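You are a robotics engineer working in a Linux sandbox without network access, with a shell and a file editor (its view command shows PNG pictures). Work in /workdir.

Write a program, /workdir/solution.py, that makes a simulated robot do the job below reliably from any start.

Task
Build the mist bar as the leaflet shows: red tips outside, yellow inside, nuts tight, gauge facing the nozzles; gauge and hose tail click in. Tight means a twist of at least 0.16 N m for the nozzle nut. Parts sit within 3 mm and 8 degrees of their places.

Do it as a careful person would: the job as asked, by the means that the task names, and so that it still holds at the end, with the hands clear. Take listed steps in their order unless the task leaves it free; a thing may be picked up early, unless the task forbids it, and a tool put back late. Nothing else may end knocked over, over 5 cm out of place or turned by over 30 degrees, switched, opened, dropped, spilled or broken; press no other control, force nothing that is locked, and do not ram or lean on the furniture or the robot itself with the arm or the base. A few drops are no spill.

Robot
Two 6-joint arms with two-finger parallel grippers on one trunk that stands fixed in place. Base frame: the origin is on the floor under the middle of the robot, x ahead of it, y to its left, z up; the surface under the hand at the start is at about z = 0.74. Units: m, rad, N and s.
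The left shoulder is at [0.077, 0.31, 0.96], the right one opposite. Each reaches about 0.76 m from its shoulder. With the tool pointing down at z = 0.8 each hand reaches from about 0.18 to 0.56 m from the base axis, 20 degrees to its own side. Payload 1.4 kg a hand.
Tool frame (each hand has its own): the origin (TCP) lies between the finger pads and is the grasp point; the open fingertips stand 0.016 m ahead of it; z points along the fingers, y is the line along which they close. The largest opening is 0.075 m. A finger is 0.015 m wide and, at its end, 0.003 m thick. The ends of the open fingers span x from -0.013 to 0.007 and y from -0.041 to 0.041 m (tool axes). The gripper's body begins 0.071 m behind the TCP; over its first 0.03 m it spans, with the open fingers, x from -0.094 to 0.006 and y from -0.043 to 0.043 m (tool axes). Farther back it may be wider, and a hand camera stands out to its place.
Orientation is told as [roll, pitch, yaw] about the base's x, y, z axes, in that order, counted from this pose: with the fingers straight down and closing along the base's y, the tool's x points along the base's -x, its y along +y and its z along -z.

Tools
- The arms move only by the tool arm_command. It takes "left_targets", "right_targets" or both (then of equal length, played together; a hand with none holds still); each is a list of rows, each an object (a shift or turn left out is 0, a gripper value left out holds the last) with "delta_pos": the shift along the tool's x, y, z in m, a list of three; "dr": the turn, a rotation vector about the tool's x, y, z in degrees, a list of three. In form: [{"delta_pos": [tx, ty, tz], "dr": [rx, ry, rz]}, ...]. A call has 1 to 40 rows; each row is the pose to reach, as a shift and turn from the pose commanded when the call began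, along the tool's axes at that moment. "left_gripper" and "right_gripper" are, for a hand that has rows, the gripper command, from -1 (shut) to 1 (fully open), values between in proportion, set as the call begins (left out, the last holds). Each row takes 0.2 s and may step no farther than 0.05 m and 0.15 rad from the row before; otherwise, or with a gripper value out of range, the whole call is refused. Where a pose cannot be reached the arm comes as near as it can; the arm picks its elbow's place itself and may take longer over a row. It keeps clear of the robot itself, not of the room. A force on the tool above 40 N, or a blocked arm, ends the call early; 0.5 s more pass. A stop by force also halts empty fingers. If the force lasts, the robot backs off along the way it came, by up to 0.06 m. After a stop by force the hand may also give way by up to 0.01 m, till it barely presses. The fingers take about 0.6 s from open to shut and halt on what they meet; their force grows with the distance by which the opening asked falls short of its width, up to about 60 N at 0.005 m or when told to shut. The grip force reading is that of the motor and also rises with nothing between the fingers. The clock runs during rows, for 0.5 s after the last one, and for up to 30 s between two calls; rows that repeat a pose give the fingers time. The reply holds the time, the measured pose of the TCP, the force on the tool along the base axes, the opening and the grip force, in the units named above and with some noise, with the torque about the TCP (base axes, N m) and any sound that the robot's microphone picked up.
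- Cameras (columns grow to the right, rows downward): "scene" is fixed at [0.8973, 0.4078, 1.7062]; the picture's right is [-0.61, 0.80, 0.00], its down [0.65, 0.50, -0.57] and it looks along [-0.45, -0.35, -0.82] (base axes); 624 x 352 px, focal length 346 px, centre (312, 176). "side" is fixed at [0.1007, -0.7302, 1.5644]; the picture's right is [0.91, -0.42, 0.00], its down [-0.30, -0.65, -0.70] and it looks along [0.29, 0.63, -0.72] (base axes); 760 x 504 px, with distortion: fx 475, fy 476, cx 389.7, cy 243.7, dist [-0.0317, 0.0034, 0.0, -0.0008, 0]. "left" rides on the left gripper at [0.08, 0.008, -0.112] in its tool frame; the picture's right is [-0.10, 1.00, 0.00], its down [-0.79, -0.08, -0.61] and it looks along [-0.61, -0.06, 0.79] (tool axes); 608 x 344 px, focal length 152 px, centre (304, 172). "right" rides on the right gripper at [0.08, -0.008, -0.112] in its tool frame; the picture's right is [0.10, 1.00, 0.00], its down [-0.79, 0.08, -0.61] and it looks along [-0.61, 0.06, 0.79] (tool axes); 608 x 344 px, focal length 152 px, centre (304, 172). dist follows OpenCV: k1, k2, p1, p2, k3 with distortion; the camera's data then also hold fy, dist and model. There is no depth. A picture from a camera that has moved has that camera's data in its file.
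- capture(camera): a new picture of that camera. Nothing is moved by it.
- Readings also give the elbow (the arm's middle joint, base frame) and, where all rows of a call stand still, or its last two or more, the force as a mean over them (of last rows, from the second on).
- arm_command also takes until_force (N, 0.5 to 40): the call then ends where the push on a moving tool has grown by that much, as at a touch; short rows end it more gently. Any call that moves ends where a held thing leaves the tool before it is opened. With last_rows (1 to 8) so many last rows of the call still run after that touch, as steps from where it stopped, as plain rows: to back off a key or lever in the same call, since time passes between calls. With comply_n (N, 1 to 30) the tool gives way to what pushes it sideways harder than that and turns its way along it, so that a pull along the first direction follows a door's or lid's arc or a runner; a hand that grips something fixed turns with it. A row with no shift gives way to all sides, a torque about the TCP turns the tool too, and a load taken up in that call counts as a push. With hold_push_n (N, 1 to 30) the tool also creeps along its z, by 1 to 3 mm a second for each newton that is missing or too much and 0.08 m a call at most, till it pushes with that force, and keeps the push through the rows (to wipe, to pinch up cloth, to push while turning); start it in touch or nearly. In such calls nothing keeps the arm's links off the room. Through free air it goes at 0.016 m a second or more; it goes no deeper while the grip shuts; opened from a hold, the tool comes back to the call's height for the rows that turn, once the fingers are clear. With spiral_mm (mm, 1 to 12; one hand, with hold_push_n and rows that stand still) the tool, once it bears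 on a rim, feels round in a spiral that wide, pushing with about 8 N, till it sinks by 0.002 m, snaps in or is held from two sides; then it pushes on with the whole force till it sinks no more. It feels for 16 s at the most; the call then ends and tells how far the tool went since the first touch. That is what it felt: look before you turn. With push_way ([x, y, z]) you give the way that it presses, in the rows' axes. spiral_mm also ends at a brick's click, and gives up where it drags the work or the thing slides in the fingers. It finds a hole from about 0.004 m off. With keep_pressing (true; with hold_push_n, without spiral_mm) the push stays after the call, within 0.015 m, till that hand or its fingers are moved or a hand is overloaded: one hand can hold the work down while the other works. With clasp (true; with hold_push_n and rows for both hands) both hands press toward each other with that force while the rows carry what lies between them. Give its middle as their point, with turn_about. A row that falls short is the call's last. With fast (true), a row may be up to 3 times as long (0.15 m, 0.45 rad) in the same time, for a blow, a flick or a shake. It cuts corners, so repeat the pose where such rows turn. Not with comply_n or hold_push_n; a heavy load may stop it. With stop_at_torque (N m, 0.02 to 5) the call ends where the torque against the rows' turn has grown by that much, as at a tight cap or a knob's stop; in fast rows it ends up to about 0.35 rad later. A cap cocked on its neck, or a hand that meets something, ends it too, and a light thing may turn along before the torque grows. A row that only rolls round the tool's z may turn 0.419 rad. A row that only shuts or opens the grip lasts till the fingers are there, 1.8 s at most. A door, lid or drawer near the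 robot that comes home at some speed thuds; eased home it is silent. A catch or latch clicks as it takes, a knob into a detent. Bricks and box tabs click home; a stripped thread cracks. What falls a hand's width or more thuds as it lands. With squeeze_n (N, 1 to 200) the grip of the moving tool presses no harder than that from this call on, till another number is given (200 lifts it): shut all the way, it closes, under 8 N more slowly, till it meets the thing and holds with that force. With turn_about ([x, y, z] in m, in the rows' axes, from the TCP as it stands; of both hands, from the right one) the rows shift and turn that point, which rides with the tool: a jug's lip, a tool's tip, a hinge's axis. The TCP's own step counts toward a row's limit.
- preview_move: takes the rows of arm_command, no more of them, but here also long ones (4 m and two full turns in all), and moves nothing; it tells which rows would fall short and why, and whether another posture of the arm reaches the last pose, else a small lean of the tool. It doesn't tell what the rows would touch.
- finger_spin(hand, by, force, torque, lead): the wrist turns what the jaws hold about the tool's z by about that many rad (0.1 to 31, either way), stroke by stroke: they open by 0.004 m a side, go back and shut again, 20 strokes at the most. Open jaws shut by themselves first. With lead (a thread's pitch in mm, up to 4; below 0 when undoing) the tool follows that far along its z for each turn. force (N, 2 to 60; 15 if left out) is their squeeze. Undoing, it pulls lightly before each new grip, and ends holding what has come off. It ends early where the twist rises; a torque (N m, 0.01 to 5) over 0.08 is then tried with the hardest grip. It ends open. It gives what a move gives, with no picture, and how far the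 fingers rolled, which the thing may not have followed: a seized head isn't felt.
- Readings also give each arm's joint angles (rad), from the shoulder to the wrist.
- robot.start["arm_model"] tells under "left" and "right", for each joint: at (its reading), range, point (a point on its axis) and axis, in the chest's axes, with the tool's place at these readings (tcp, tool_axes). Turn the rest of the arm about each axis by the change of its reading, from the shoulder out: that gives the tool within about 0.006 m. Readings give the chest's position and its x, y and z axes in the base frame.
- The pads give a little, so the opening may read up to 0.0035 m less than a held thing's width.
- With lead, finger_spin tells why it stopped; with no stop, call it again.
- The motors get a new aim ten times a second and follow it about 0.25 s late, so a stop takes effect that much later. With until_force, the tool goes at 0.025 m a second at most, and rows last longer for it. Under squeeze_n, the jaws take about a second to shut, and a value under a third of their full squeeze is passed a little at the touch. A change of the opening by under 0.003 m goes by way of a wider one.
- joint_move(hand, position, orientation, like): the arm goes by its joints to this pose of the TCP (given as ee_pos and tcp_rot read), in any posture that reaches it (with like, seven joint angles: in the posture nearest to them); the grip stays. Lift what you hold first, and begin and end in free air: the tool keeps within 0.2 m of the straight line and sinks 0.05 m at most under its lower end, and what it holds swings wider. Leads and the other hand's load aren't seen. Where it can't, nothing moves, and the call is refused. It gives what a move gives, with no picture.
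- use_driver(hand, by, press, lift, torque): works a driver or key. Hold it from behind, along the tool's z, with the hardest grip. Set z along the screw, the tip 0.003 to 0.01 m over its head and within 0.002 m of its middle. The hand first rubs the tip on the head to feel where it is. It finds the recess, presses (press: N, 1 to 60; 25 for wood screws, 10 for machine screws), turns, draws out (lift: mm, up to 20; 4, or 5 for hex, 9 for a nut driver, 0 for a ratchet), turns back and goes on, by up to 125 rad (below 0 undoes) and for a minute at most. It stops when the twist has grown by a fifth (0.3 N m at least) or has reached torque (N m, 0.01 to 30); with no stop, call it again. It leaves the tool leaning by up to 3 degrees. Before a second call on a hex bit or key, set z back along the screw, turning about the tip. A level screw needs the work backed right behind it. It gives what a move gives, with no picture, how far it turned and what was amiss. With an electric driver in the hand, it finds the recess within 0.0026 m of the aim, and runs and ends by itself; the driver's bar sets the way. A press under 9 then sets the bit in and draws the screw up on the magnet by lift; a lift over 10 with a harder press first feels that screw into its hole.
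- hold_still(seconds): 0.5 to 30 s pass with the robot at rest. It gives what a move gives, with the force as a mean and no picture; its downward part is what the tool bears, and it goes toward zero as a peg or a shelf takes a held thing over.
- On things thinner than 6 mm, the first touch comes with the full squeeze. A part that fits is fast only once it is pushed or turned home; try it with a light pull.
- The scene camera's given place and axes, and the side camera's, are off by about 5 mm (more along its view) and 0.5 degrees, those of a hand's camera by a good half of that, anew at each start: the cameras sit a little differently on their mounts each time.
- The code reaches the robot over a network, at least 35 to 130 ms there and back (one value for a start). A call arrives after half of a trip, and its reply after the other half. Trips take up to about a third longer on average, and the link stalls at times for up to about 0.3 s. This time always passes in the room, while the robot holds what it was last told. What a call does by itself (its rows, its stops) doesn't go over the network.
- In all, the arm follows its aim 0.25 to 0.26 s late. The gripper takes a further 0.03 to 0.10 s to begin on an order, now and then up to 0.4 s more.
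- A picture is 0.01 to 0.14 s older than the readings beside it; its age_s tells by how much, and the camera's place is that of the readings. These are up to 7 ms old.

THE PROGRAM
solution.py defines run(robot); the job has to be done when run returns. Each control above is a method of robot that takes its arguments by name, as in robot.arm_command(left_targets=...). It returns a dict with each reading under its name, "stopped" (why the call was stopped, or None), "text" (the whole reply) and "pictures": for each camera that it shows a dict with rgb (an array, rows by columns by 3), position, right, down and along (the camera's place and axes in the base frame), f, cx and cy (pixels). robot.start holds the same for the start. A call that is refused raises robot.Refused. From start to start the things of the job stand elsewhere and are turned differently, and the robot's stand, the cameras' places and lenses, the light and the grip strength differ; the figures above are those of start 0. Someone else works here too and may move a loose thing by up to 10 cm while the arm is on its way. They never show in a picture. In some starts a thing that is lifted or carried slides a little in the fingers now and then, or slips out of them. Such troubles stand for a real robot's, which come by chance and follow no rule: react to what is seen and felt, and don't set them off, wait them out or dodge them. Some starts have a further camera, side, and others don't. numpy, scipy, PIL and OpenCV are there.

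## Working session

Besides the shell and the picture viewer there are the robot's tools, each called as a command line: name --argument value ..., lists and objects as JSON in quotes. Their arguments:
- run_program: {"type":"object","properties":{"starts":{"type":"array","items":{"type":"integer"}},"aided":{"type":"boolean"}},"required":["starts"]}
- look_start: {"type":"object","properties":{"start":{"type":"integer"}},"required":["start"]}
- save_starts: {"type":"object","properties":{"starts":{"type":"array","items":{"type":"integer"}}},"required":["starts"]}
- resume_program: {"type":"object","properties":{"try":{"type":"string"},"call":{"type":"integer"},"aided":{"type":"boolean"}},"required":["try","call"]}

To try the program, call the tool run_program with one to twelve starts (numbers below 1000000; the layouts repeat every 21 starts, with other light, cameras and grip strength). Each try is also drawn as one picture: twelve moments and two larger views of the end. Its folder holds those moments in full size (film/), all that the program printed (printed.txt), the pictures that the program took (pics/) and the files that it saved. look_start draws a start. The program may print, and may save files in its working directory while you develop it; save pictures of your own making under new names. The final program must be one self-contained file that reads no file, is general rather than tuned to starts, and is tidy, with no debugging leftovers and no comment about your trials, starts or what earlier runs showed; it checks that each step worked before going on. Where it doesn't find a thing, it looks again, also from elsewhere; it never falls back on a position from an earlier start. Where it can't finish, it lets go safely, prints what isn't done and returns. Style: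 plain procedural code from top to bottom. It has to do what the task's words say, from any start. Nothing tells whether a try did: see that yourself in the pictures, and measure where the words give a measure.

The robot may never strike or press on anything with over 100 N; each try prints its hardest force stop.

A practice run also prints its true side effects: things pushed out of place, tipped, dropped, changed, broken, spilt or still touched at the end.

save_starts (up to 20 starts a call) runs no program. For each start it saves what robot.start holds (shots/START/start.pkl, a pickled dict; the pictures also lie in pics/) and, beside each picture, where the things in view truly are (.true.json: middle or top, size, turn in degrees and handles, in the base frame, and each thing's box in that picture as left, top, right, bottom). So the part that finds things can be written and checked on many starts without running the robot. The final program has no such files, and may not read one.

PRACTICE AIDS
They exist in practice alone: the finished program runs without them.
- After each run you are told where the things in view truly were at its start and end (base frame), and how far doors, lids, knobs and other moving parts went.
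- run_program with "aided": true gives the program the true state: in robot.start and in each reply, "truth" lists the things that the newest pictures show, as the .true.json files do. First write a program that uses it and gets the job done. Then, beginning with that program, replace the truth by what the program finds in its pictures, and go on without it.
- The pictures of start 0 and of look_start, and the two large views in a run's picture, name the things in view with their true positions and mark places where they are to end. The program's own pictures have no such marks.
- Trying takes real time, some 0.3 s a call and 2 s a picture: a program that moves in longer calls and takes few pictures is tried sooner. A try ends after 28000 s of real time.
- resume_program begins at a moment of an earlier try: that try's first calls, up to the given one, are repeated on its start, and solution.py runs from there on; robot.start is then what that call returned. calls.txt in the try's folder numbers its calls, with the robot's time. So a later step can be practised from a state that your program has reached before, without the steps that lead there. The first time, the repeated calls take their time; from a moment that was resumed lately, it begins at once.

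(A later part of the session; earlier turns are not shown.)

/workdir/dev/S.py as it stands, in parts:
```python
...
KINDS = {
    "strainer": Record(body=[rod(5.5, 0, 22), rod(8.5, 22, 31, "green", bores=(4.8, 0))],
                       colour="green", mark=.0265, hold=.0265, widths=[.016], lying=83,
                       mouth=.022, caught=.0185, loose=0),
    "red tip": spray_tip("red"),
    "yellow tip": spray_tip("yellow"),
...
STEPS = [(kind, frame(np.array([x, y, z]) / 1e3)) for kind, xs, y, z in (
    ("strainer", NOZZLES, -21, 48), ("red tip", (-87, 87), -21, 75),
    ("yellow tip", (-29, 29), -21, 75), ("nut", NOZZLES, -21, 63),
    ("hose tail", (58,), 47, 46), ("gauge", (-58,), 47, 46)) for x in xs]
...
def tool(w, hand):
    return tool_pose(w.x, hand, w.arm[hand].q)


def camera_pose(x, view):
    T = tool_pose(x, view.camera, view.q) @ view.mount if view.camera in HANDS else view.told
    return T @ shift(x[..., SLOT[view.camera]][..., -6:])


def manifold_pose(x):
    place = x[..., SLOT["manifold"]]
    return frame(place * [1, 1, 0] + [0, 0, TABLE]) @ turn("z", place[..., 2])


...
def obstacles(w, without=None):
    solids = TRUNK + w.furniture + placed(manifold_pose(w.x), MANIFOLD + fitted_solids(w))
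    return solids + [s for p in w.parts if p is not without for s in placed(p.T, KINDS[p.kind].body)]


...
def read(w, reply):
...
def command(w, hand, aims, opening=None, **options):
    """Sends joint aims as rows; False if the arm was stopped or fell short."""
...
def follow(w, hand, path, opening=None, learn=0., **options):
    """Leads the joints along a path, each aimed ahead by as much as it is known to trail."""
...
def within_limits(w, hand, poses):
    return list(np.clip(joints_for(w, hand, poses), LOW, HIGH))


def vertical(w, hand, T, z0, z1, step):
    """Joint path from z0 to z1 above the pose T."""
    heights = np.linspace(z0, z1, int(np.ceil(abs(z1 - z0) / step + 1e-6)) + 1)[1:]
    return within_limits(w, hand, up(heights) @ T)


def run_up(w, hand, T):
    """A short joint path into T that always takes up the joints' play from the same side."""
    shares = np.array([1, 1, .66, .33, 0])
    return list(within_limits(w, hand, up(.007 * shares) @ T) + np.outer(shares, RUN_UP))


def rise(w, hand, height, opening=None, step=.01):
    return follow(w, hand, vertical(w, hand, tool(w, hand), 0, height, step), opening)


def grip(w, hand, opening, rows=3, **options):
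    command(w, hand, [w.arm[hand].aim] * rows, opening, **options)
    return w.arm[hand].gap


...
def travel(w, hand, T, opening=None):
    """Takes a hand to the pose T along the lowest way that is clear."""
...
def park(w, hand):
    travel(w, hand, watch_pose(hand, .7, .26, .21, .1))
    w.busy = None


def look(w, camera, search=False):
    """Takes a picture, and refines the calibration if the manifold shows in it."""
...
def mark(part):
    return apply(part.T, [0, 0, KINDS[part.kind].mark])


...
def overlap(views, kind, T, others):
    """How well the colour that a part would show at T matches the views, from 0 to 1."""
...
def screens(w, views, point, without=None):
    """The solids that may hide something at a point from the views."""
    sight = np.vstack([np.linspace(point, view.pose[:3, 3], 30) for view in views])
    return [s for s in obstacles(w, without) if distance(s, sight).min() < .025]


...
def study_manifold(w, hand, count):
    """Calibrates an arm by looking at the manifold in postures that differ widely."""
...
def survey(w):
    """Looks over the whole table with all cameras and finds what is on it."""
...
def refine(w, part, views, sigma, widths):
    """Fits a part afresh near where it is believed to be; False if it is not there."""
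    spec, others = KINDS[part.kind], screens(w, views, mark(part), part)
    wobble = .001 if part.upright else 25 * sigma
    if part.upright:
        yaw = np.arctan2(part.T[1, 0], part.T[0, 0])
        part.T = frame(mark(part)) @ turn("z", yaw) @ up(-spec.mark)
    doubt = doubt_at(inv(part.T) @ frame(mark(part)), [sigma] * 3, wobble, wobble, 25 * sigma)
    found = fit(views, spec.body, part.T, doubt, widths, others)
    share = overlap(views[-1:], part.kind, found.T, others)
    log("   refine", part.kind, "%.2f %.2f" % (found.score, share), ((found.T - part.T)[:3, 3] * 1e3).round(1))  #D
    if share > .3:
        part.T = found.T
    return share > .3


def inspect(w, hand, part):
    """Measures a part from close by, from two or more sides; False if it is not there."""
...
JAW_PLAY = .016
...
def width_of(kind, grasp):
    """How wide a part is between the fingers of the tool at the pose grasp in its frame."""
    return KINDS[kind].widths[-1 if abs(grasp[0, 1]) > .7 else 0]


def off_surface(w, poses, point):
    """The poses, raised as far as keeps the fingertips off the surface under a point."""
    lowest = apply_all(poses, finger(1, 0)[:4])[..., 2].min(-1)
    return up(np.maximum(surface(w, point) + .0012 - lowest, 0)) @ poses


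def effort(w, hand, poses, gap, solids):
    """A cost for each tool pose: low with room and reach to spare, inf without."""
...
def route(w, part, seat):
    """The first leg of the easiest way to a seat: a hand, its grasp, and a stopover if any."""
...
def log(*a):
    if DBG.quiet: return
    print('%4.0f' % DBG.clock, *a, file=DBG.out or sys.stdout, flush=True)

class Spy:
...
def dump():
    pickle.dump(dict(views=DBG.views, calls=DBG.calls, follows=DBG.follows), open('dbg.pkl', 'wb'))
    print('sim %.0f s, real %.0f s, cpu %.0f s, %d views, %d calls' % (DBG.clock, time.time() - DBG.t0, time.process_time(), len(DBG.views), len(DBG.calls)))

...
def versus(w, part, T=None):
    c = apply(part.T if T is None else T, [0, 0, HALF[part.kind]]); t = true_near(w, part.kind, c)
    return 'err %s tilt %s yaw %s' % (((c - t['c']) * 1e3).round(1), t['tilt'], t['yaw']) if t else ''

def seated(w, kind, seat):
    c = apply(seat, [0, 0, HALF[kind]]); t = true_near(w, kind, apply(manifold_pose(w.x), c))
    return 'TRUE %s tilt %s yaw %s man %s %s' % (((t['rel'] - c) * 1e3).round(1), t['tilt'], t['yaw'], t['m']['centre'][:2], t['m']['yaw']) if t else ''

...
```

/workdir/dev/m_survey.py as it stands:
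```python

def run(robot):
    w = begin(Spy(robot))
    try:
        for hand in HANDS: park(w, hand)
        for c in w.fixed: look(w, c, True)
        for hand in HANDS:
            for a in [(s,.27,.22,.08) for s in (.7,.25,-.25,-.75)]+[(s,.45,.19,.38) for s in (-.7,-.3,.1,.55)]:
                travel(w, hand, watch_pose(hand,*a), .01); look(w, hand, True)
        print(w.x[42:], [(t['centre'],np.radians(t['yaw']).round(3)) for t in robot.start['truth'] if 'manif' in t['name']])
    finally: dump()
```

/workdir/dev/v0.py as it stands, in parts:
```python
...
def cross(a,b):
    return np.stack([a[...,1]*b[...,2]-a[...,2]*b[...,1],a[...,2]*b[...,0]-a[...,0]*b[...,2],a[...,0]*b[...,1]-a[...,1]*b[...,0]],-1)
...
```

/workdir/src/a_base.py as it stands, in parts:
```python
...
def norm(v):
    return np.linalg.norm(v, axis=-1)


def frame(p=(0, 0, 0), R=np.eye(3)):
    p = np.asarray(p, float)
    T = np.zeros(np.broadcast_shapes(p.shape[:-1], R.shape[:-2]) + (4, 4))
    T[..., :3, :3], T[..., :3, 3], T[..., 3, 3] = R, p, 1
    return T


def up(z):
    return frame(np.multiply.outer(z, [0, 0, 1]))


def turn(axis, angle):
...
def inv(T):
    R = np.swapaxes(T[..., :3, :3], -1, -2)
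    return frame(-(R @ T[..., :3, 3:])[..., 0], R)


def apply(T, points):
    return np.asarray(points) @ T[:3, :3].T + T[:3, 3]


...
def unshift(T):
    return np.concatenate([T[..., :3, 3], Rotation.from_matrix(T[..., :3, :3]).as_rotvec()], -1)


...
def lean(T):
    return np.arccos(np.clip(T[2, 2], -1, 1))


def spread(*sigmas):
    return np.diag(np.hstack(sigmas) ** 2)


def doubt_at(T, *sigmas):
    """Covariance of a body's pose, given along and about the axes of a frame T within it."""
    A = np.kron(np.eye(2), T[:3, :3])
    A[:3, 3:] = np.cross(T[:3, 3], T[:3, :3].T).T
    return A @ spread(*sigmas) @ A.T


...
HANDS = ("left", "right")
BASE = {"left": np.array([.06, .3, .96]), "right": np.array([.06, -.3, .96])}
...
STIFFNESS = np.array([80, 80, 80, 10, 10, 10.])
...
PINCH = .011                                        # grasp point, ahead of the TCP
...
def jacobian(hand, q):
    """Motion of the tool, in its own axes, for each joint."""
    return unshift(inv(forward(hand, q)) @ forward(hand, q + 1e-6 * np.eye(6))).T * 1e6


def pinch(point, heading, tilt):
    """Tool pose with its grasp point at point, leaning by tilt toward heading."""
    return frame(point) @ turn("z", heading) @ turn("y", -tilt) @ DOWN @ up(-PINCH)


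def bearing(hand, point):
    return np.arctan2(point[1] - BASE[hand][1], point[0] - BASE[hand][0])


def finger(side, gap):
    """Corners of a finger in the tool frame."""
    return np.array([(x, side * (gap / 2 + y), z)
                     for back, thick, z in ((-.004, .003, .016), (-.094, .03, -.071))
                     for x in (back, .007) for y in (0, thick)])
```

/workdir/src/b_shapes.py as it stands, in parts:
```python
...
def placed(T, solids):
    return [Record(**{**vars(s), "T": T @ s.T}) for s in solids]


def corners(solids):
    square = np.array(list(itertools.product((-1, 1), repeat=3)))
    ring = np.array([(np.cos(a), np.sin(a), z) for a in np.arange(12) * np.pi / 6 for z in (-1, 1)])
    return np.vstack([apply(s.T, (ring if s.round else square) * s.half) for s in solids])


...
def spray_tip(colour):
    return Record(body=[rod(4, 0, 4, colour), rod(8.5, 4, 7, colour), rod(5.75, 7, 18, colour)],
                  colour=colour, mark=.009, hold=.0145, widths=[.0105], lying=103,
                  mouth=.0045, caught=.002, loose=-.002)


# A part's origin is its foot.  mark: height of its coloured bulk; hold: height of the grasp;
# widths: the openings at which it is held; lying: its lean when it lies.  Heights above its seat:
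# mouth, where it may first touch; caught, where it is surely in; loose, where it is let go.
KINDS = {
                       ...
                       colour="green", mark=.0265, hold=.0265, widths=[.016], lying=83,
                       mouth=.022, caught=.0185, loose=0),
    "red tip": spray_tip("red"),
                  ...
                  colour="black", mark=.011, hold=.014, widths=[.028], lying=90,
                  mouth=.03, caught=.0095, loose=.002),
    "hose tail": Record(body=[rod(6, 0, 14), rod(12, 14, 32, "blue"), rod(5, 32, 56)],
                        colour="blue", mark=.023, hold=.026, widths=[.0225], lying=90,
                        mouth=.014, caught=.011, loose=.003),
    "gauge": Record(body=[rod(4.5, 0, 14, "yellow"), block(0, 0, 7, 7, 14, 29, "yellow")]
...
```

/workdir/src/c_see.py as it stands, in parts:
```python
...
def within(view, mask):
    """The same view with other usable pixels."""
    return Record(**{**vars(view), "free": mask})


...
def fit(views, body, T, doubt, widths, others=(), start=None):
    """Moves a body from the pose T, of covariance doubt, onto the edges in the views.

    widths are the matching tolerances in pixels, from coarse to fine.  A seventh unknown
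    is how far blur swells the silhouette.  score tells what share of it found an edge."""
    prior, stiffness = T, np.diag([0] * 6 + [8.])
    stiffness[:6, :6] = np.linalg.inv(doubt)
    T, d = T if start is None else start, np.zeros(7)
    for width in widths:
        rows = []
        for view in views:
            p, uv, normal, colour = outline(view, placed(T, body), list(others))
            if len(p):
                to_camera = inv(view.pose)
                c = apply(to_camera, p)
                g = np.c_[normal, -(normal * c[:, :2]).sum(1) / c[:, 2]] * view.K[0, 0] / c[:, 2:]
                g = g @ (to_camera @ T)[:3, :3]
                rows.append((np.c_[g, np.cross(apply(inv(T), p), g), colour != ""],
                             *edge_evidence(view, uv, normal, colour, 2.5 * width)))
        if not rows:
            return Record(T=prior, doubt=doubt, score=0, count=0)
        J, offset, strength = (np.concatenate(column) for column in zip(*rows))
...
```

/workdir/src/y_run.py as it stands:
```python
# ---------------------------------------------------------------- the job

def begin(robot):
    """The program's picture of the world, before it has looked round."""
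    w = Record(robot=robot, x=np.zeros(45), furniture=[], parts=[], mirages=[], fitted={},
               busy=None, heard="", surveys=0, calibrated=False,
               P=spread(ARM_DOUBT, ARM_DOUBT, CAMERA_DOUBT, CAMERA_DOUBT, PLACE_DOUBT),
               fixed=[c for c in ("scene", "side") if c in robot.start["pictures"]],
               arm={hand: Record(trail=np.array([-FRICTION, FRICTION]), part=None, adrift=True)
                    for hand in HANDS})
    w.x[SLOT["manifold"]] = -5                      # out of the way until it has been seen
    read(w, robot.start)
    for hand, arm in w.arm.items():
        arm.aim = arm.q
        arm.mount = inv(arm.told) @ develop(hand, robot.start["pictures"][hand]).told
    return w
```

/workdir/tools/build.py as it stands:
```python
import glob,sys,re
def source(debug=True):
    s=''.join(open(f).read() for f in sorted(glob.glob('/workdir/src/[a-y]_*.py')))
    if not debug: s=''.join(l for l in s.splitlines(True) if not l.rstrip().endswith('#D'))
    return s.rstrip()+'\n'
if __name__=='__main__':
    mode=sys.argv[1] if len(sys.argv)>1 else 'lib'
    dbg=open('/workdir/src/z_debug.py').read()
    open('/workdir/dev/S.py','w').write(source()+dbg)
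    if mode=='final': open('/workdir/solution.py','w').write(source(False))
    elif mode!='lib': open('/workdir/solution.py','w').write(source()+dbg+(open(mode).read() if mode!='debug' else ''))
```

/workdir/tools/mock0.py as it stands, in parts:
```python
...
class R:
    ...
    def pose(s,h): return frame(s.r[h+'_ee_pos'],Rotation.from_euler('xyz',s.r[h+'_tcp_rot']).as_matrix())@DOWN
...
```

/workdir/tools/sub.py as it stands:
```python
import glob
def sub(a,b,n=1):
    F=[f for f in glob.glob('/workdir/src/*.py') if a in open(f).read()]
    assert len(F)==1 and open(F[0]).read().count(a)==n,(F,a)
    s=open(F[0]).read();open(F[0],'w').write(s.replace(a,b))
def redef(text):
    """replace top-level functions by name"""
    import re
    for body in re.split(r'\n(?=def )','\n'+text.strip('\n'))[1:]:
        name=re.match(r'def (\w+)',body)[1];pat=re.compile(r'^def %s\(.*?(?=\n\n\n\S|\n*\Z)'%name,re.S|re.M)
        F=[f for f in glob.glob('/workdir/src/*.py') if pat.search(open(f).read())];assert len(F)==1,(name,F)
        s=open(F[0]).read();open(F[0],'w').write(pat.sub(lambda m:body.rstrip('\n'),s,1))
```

View /workdir/start0/pics/000_side.png

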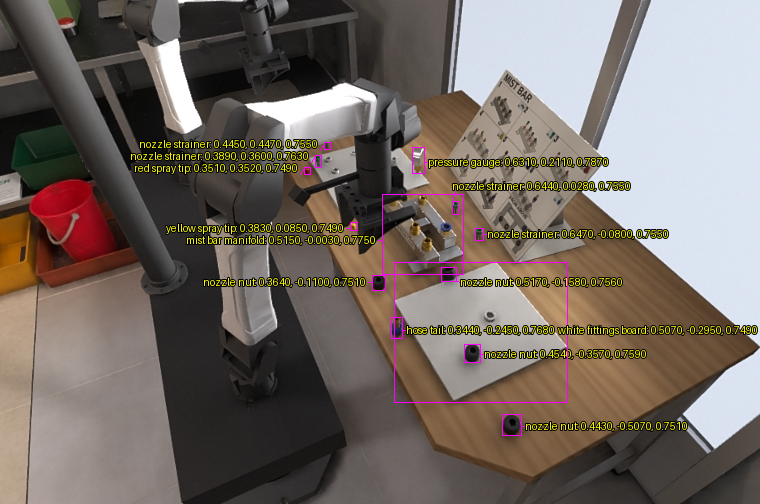

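```bash
cd /workdir; cat > src/h_hand.py <<'EOF'
# ---------------------------------------------------------------- handling parts

SQUEEZE = 50


def in_fingers(kind, grasp):
    """Where a part comes to sit when the fingers shut on it: centred, and square to them."""
    hold, across = KINDS[kind].hold, grasp[1, :3]
    square = grasp[:3, :3] @ (np.round(across) if kind == "gauge" else across * [1, 1, 0])
    turned = Rotation.from_rotvec(np.cross(square / norm(square), [0, 1, 0])).as_matrix()
    return frame(apply(grasp, [0, 0, hold]) * [1, 0, 1], turned @ grasp[:3, :3]) @ up(-hold)


def headroom(part, T):
    """How far the tool must rise from the pose T for its fingertips to clear a part."""
    top = corners(placed(part.T, KINDS[part.kind].body))[:, 2].max()
    return top + .008 - apply(T, finger(1, 0)[:4])[:, 2].min()


def let_go(w, hand, height=.035):
    arm = w.arm[hand]
    grip(w, hand, min(arm.gap + JAW_PLAY, .075))
    arm.part = None
    rise(w, hand, height, step=.006)


def take(w, hand, part, grasp):
    """Brings the fingers round a part by sight, and grips it; False if that fails."""
    arm, spec, width = w.arm[hand], KINDS[part.kind], width_of(part.kind, grasp)
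    for attempt in range(5):
        goal = off_surface(w, part.T @ grasp, mark(part))
        hover, miss = headroom(part, goal), (inv(tool(w, hand)) @ goal)[:3, 3]
        if attempt == 0:
            travel(w, hand, up(hover) @ goal, width + JAW_PLAY)
        elif attempt == 1:
            follow(w, hand, run_up(w, hand, up(hover) @ goal) + vertical(w, hand, goal, hover, 0, .004),
                   learn=.7)
        elif norm(miss * [1, .6, 1]) > .0015:
            follow(w, hand, within_limits(w, hand, goal[None]), learn=.7)
        else:
            break
        view = look(w, hand)
        if not (refine(w, part, part.views + [view], .004, (3, 1.8, 1))
                and refine(w, part, [view], .001, (2, 1.2, .8))):
            rise(w, hand, hover)
            return False
        log("   take", attempt, ((inv(tool(w, hand)) @ off_surface(w, part.T @ grasp, mark(part)))[:3, 3] * 1e3).round(1), versus(w, part))  #D
    part.grasp = part.taken = in_fingers(part.kind, inv(tool(w, hand)) @ part.T)
    part.gap = grip(w, hand, 0, 5, squeeze_n=SQUEEZE)
    log("   gap", part.gap, w.reply[hand + "_finger_force"])  #D
    if abs(part.gap - width) > .003:
        grip(w, hand, width + JAW_PLAY)
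        rise(w, hand, hover)
        return False
    arm.part = part
    return True


def regard(w, hand, search=False):
    """Takes a picture and measures how the held part sits in it; None if the part is gone."""
    arm, part = w.arm[hand], w.arm[hand].part
    if arm.gap < part.gap / 2:
        return None
    spec, view = KINDS[part.kind], look(w, hand, search)
    views, T = [within(view, view.bare)], tool(w, hand)
    doubt = doubt_at(inv(part.taken) @ up(PINCH), .001, .001, .001, .01, .05, .01)
    others = screens(w, views, apply(T, [0, 0, .03]))
    found = fit(views, spec.body, T @ part.taken, doubt, (2.5, 1.5, .8), others, T @ part.grasp)
    part.grasp, part.T = inv(T) @ found.T, found.T
    log("   held %.2f %.2f" % (found.score, overlap(views, part.kind, found.T, others)), (unshift(up(-PINCH) @ part.grasp @ inv(part.taken) @ up(PINCH)) * 1e3).round(1), arm.gap, versus(w, part))  #D
    return view


def bring(w, hand, T, height):
    """Carries the held part to a height over the pose T; returns the turn that it is given."""
    arm, part = w.arm[hand], w.arm[hand].part
    spins = turn("z", np.arange(1 if part.kind == "gauge" else 72) * np.pi / 36)
    poses = T @ spins @ inv(part.grasp)
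    cost = effort(w, hand, off_surface(w, poses, T[:3, 3]), part.gap + JAW_PLAY, obstacles(w))
    best = np.argmin(cost + 20 * poses[:, 2, 1] ** 2)
    log("   bring cost %.1f" % cost[best])  #D
    for _ in range(3 if np.isfinite(cost[best]) else 0):
        if arm.gap > part.gap / 2 and travel(w, hand, up(height) @ poses[best]):
            return spins[best]
    return None


def lower(w, hand, depth, beyond=.003):
    """Lowers the tool by about depth, until what it holds rests on something."""
    T, start = up(-depth) @ tool(w, hand), depth
    for end in np.arange(-.001, -beyond - .002, -.002):
        moved = follow(w, hand, vertical(w, hand, T, start, end, .0025))
        start = tool(w, hand)[2, 3] - T[2, 3]
        log("   lower", round(end * 1e3, 1), round(start * 1e3, 1))  #D
        if not moved or start > end + .002:
            break


def set_down(w, hand, stop):
    """Puts the held part down at the pose stop; False if it cannot be brought there."""
    part = w.arm[hand].part
    if bring(w, hand, stop, .015) is None or regard(w, hand) is None:
        return False
    spin = bring(w, hand, stop, .015)
    if spin is None:
        return False
    lower(w, hand, .015, .01)
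    part.T, part.upright = stop @ spin, lean(stop) < .1
    let_go(w, hand)
    w.parts.append(part)
    log("   set down", versus(w, part))  #D
    return True


def feel_in(w, hand, seat):
    """Dips the held part at its port till it enters; returns the height left, or None.

    One camera leaves the part's place uncertain along the line of sight.  A cloud of
    possible errors is weighed by how deep each dip went, and tells where to dip next."""
    part, random = w.arm[hand].part, np.random.default_rng(0)
    spec, view = KINDS[part.kind], regard(w, hand, True)
    if view is None or view.manifold is None:
        return None
    sight = part.T[:3, 3] - view.pose[:3, 3]
    errors = (np.outer(random.standard_t(4, 1500), .0014 * sight / norm(sight))
              + .0004 * random.standard_t(4, (1500, 3)))
    close = np.exp(-(norm(errors[:, None, :2] - errors[:, :2]) / spec.play) ** 2)
    weights, drift = np.ones(len(errors)), np.zeros(3)
    top, probe = max(spec.rims) + .006, max(min(spec.rims) - .006, spec.rest - .002)
    for dip in range(20):
        aim = -errors[np.argmax(close @ weights)] * [1, 1, 0]
        T = frame(aim - drift) @ manifold_pose(w.x) @ seat @ inv(part.grasp)
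        above = T[2, 3] + top - tool(w, hand)[2, 3]
        path = vertical(w, hand, tool(w, hand), 0, above, .01) if dip else []
        follow(w, hand, path + run_up(w, hand, up(top) @ T) + vertical(w, hand, T, top, probe, .0025))
        view = regard(w, hand)
        if view is None or view.manifold is None or w.arm[hand].adrift:
            break
        foot = (part.T - view.manifold @ seat)[:3, 3]
        drift += .6 * (foot - aim) * [1, 1, 0]
        fits = .02 + .96 / (1 + (norm((foot + errors)[:, :2]) / spec.play) ** 6)
        stops = np.maximum(np.array([spec.rest] + spec.rims)[:, None] - errors[:, 2], probe)
        agrees = 1 / (1 + ((stops - foot[2]) / .0015) ** 2) ** 3
        inside, outside = weights * fits * agrees[0], weights * (1 - fits) * agrees[1:].max(0)
        weights = (inside + outside) / (inside + outside).sum()
        log("   dip", dip, "aim", (aim[:2] * 1e3).round(1), "foot", (foot * 1e3).round(1), "in %.2f" % (inside.sum() / (inside + outside).sum()), seated(w, part.kind, seat))  #D
        if inside.sum() > 5 * outside.sum():
            return foot[2] + weights @ errors[:, 2] - spec.rest
    rise(w, hand, .03)
    return None


def press_home(w, hand):
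    """Pushes the held part down, harder and harder, until it clicks."""
    arm = w.arm[hand]
    for force in (5, 9, 13, 17, 20):
        if "snap" in w.heard or arm.adrift:
            break
        push = tool(w, hand)[2, :3] * -force
        wrench = np.r_[push, np.cross(arm.part.grasp[:3, 3], push)]
        aim = arm.q + jacobian(hand, arm.q).T @ wrench / STIFFNESS
        command(w, hand, list(np.linspace(arm.aim, aim, 4)[1:]) + [aim])
        log("   press", force, w.heard, round(tool(w, hand)[2, 3], 4), w.reply[hand + "_ft_force"])  #D
    command(w, hand, [(arm.aim + arm.q) / 2, arm.q])
    return "snap" in w.heard


def is_seated(w, hand, part, seat):
    """Checks by sight that a part rests in its port."""
    spec, view = KINDS[part.kind], look(w, hand, True)
    port = (manifold_pose(w.x) if view.manifold is None else view.manifold) @ seat @ up(spec.rest)
    others = screens(w, [view], port[:3, 3])
    found = fit([view], spec.body, port, spread(.001, .001, .003, .04, .04, .1), (2.5, 1.5, .8), others)
    off, share = unshift(inv(port) @ found.T), overlap([view], part.kind, found.T, others)
    log("   seated? %.2f %.2f" % (found.score, share), (off * 1e3).round(1), seated(w, part.kind, seat))  #D
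    part.T = found.T
    return share > .4 and norm(off[:3]) < .003 and norm(off[3:5]) < .12


def widest_stroke(w, seat):
    """The hand and the tool poses for the longest clockwise stroke at a nut."""
    point, best = apply(manifold_pose(w.x) @ seat, [0, 0, .016]), (-np.inf, None, None)
    solids = [s for s in obstacles(w) if norm((s.T[:3, 3] - point)[:2]) > .002]
    for hand, tilt in itertools.product(HANDS, np.radians(np.arange(10, 61, 5))):
        poses = pinch(point, bearing(hand, point) - np.radians(np.arange(-66, 67, 6)), tilt)
        good = effort(w, hand, poses, .028 + JAW_PLAY, solids) < 3.2
        for usable, group in itertools.groupby(range(len(poses)), good.__getitem__):
            arc = poses[list(group)]
            worth = len(arc) - 8 * abs(tilt - .35) - norm(point - BASE[hand])
            if usable and worth > best[0]:
                best = worth, hand, arc
    log("   stroke", best[1], len(best[2]), round(180 - np.degrees(lean(best[2][0]))))  #D
    return best[1:]


def tighten(w, seat):
    """Screws a nut down stroke by stroke, until it twice withstands a firm twist."""
    turned, stalls, wide = 0, 0, .028 + JAW_PLAY
    for _ in range(12):
        hand, arc = widest_stroke(w, seat)
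        arm, planned = w.arm[hand], manifold_pose(w.x)
        travel(w, hand, up(.03) @ arc[0], wide)
        if look(w, hand, True).manifold is None or np.abs(manifold_pose(w.x) - planned).max() > .01:
            study_manifold(w, hand, 1)
            continue
        arc = manifold_pose(w.x) @ inv(planned) @ arc
        follow(w, hand, vertical(w, hand, arc[0], .03, 0, .005))
        for _ in range(5):
            path = within_limits(w, hand, up(.003 - min(turned, 19) * .00024) @ arc)
            before = tool(w, hand)
            free = follow(w, hand, path[:1] * 3 + path, 0, squeeze_n=35, stop_at_torque=.3)
            turned -= unshift(tool(w, hand) @ inv(before))[5]
            log("   turned", round(np.degrees(turned)), arm.gap, w.reply[hand + "_torque"], w.reply[hand + "_ft_force"], w.heard)  #D
            if not free:
                break
            follow(w, hand, path[-1:] * 2 + path[::-1], wide)
        let_go(w, hand)
        look(w, hand); log("   nut", seated(w, "nut", seat))  #D
        stalls = 0 if free else stalls + 1
        if stalls > 1 and turned > 17:
            return True
    return False


EOF
python - <<'EOF'
import sys; sys.path.insert(0,'tools')
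from sub import *
sub('mouth=.0045, caught=.002, loose=-.002)','rims=[.004], rest=0, play=.001)')
sub('mouth=.022, caught=.0185, loose=0)','rims=[.022], rest=0, play=.0012)')
sub('mouth=.03, caught=.0095, loose=.002)','rims=[.011, .019], rest=.005, play=.0015)')
sub('''widths=[.0225], lying=90,
                        mouth=.014, caught=.011, loose=.003)''','''widths=[.0225], lying=90,
                        rims=[.014], rest=0, play=.0012)''')
sub('mouth=.014, caught=.011, loose=.003)','rims=[.014], rest=0, play=.001)')
sub('''# widths: the openings at which it is held; lying: its lean when it lies.  Heights above its seat:
# mouth, where it may first touch; caught, where it is surely in; loose, where it is let go.''','''# widths: the openings at which it is held; lying: its lean when it lies; play: how far off it
# still enters its port.  Heights above its seat: rims, where a miss stops it; rest, where it sits.''')
sub('''    spec, others = KINDS[part.kind], screens(w, views, mark(part), part)
    wobble''','''    for view in views:
        view.pose = camera_pose(w.x, view)
    spec, others = KINDS[part.kind], screens(w, views, mark(part), part)
    wobble''')
s=open('src/y_run.py').read()
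s+='''def next_part(w, step):
    """The loose part that goes to a step's seat: left parts go to left seats."""
    kind = STEPS[step][0]
    seats = sorted((s for s in range(len(STEPS)) if STEPS[s][0] == kind and s not in w.fitted),
                   key=lambda s: (manifold_pose(w.x) @ STEPS[s][1])[1, 3])
    parts = sorted((p for p in w.parts if p.kind == kind), key=lambda p: mark(p)[1])
    return parts[min(seats.index(step), len(parts) - 1)] if parts else None


def pick_up(w, part, seat):
    """Inspects a part, plans its way to a seat and lifts it; returns the plan, or None."""
    seen_by = []
    while True:
        plan = route(w, part, seat)
        hand = plan.hand if plan else min(HANDS, key=lambda h: norm(mark(part) - BASE[h]))
        if seen_by[-1:] == [hand] or len(seen_by) > 2:
            break
        seen_by.append(hand)
        if not inspect(w, hand, part):
            w.mirages.append((part.kind, mark(part)))
            survey(w)
            return None
    if plan is None:
        return None
    if not take(w, hand, part, plan.grasp):
        part.troubles.append((hand, part.T @ plan.grasp))
        return None
    w.parts = [p for p in w.parts if p is not part]
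    rise(w, hand, .04, step=.007)
    return plan


def fit_part(w, step):
    """Makes one try at a step of the leaflet, or brings its part a leg nearer."""
    (kind, seat), part = STEPS[step], next_part(w, step)
    log("STEP", step, kind)  #D
    if part is None:
        survey(w)
        return
    plan = pick_up(w, part, seat)
    if plan is None:
        return
    hand, height = plan.hand, None
    if plan.stop is not None and set_down(w, hand, plan.stop):
        return
    home, w.heard = part.T, ""
    spin = bring(w, hand, manifold_pose(w.x) @ seat, max(KINDS[kind].rims) + .02)
    if spin is not None:
        height = feel_in(w, hand, seat @ spin)
    if height is None:
        if not set_down(w, hand, home):
            let_go(w, hand)
            survey(w)
        return
    lower(w, hand, height)
    if kind in ("hose tail", "gauge"):
        press_home(w, hand)
    let_go(w, hand)
    if not is_seated(w, hand, part, seat): log("NOT SEATED")  #D
    w.fitted[step] = kind, seat
    if kind == "nut":
        tighten(w, seat)


def run(robot):
    robot = Spy(robot)  #D
    w, tries = begin(robot), [0] * len(STEPS)
    try:
        for hand in HANDS:
            park(w, hand)
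        while len(w.fitted) < len(STEPS):
            step = min(set(range(len(STEPS))) - set(w.fitted))
            tries[step] += 1
            if tries[step] > 5:
                break
            fit_part(w, step)
        for hand in HANDS:
            park(w, hand)
    except Exception: traceback.print_exc(file=sys.stdout)  #D
    print(len(w.fitted), tries); dump()  #D
'''
open('src/y_run.py','w').write(s)
EOF
python tools/build.py debug; python -c "import solution"; cat tools/mock0.py; pip list 2>/dev/null | grep -i -E "flake|lint|mujoco|numba|matplotlib"
```

```text
from lib import *
class R:
    class Refused(Exception): pass
    def __init__(s,k):
        s.start=start(k);s.r=dict(s.start);s.start['truth']=truth(k)
    def pose(s,h): return frame(s.r[h+'_ee_pos'],Rotation.from_euler('xyz',s.r[h+'_tcp_rot']).as_matrix())@DOWN
    def arm_command(s,**k):
        h='left' if 'left_targets' in k else 'right';d=k[h+'_targets'][-1]
        T=s.pose(h)@shift(np.r_[d['delta_pos'],np.radians(d['dr'])]);q=inverse(h,T);print(h,len(k[h+'_targets']),q,leeway(q))
        q[[0,4,5]]*=-SIDE[h];q[4]+=np.pi/2
        s.r={**s.r,h+'_ee_pos':T[:3,3],h+'_tcp_rot':Rotation.from_matrix((T@DOWN)[:3,:3]).as_euler('xyz'),h+'_joint angles':np.insert(q,2,0),'stopped':None};return s.r
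    def joint_move(s,**k): return {**s.r,'stopped':None}
    def capture(s,camera): return s.start
exec(open('dev/m_survey.py').read().replace('look(w, hand, True)','look(w,hand)'))
import os;os.chdir('/tmp');run(R(0));print(open('out.txt').read()[:900])
```

run_program --starts '[1,14]' --aided true

```text
start 1: the program ran to its end; ended at 156 s after 69 calls; force stops 0; side effects: none; picture: runs/012_start1/film.png
truly, at the start (base frame, m): mist bar manifold middle [0.534, 0.052, 0.775], turned -93.0 degrees; nozzle strainer middle [0.395, 0.543, 0.755], turned -61.0 degrees; red spray tip middle [0.445, 0.417, 0.757], turned -7.0 degrees; nozzle strainer middle [0.578, 0.26, 0.763], turned 131.0 degrees; yellow spray tip middle [0.402, 0.451, 0.757], turned 14.0 degrees; nozzle strainer middle [0.523, 0.243, 0.763], turned -77.0 degrees; yellow spray tip middle [0.389, 0.34, 0.757], turned -7.0 degrees; nozzle strainer middle [0.492, 0.433, 0.763], turned -41.0 degrees; red spray tip middle [0.727, 0.132, 0.749], turned 2.0 degrees; nozzle nut middle [0.454, -0.225, 0.759], turned -9.0 degrees; nozzle nut middle [0.383, -0.211, 0.751], turned 9.0 degrees; nozzle nut middle [0.703, -0.246, 0.759], turned 134.0 degrees; nozzle nut middle [0.441, -0.428, 0.751], turned 46.0 degrees; pressure gauge middle [0.654, 0.421, 0.787], turned -16.0 degrees; hose tail middle [0.404, -0.112, 0.768], turned -42.0 degrees; white parts board middle [0.522, 0.358, 0.75], turned -93.0 degrees
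truly, at the end (base frame, m): mist bar manifold middle [0.534, 0.052, 0.775], turned -93.0 degrees; nozzle strainer middle [0.395, 0.543, 0.755], turned -61.0 degrees; red spray tip middle [0.445, 0.417, 0.757], turned -7.0 degrees; nozzle strainer middle [0.578, 0.26, 0.763], turned 131.0 degrees; yellow spray tip middle [0.402, 0.451, 0.757], turned 14.0 degrees; nozzle strainer middle [0.523, 0.243, 0.763], turned -77.0 degrees; yellow spray tip middle [0.389, 0.34, 0.757], turned -7.0 degrees; nozzle strainer middle [0.492, 0.433, 0.763], turned -41.0 degrees; red spray tip middle [0.727, 0.132, 0.749], turned 2.0 degrees; nozzle nut middle [0.454, -0.225, 0.759], turned -9.0 degrees; nozzle nut middle [0.383, -0.211, 0.751], turned 9.0 degrees; nozzle nut middle [0.703, -0.246, 0.759], turned 134.0 degrees; nozzle nut middle [0.441, -0.428, 0.751], turned 46.0 degrees; pressure gauge middle [0.654, 0.421, 0.787], turned -16.0 degrees; hose tail middle [0.404, -0.112, 0.768], turned -42.0 degrees; white fittings board middle [0.586, -0.239, 0.749], turned -91.0 degrees
Traceback (most recent call last):
  File "solution.py", line 1516, in run
    fit_part(w, step)
    ~~~~~~~~^^^^^^^^^
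  File "solution.py", line 1478, in fit_part
    survey(w)
    ~~~~~~^^^
  File "solution.py", line 1026, in survey
    find_furniture(w, views)
    ~~~~~~~~~~~~~~^^^^^^^^^^
  File "solution.py", line 825, in find_furniture
    leaflets = [fit(views, LEAFLET, T, 2 * ON_TABLE, (5, 3, 2, 1.2))
                ~~~^^^^^^^^^^^^^^^^^^^^^^^^^^^^^^^^^^^^^^^^^^^^^^^^^
  File "solution.py", line 394, in fit
    p, uv, normal, colour = outline(view, placed(T, body), list(others))
                            ~~~~~~~^^^^^^^^^^^^^^^^^^^^^^^^^^^^^^^^^^^^^
  File "solution.py", line 361, in outline
    keep = in_sight(view, p) & (entry(solids + others, eye, p - eye) > 1).all(0)
           ~~~~~~~~^^^^^^^^^
  File "solution.py", line 304, in in_sight
    return inside & (seen[..., 2] > .015) & (sample(view.free, uv) > .5)
                                             ~~~~~~^^^^^^^^^^^^^^^
  File "solution.py", line 294, in sample
    flat = uv.reshape(len(uv), -1, 2).astype(np.float32)
           ~~~~~~~~~~^^^^^^^^^^^^^^^^
ValueError: cannot reshape array of size 0 into shape (0,newaxis,2)
0 [1, 0, 0, 0, 0, 0, 0, 0, 0, 0, 0, 0, 0, 0]
sim 156 s, real 116 s, cpu 36 s, 32 views, 35 calls

start 14: the program ran to its end; ended at 498 s after 254 calls; force stops 0; side effects: none; picture: runs/012_start14/film.png
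truly, at the start (base frame, m): mist bar manifold middle [0.625, -0.002, 0.775], turned 101.0 degrees; nozzle strainer middle [0.616, 0.449, 0.755], turned 122.0 degrees; red spray tip middle [0.552, 0.235, 0.757], turned -147.0 degrees; nozzle strainer middle [0.489, -0.003, 0.755], turned 31.0 degrees; yellow spray tip middle [0.424, -0.066, 0.749], turned -169.0 degrees; nozzle strainer middle [0.395, 0.274, 0.755], turned 178.0 degrees; yellow spray tip middle [0.476, 0.332, 0.757], turned -88.0 degrees; nozzle strainer middle [0.627, 0.377, 0.763], turned -85.0 degrees; red spray tip middle [0.703, 0.158, 0.757], turned 141.0 degrees; nozzle nut middle [0.401, -0.402, 0.751], turned -179.0 degrees; nozzle nut middle [0.561, -0.35, 0.759], turned -88.0 degrees; nozzle nut middle [0.402, -0.355, 0.751], turned 74.0 degrees; nozzle nut middle [0.493, -0.09, 0.751], turned -63.0 degrees; pressure gauge middle [0.422, 0.449, 0.779], turned -44.0 degrees; hose tail middle [0.69, -0.25, 0.776], turned 20.0 degrees; white fittings board middle [0.576, -0.31, 0.749], turned -92.0 degrees
truly, at the end (base frame, m): mist bar manifold middle [0.625, -0.002, 0.775], turned 101.0 degrees; nozzle strainer middle [0.629, 0.087, 0.804], turned 77.0 degrees; red spray tip middle [0.552, 0.235, 0.757], turned -147.0 degrees; nozzle strainer middle [0.662, -0.084, 0.804], turned 23.0 degrees; yellow spray tip middle [0.424, -0.066, 0.749], turned -169.0 degrees; nozzle strainer middle [0.651, -0.027, 0.804], turned 135.0 degrees; yellow spray tip middle [0.476, 0.332, 0.757], turned -88.0 degrees; nozzle strainer middle [0.639, 0.03, 0.804], turned -121.0 degrees; red spray tip middle [0.537, -0.012, 0.748], turned 91.0 degrees; nozzle nut middle [0.401, -0.402, 0.751], turned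 -179.0 degrees; nozzle nut middle [0.561, -0.35, 0.759], turned -88.0 degrees; nozzle nut middle [0.402, -0.355, 0.751], turned 74.0 degrees; nozzle nut middle [0.493, -0.09, 0.751], turned -63.0 degrees; pressure gauge middle [0.422, 0.449, 0.779], turned -44.0 degrees; hose tail middle [0.69, -0.25, 0.776], turned 20.0 degrees; white fittings board middle [0.576, -0.31, 0.749], turned -92.0 degrees
4 [2, 1, 1, 1, 6, 0, 0, 0, 0, 0, 0, 0, 0, 0]
sim 498 s, real 398 s, cpu 101 s, 106 views, 146 calls
```

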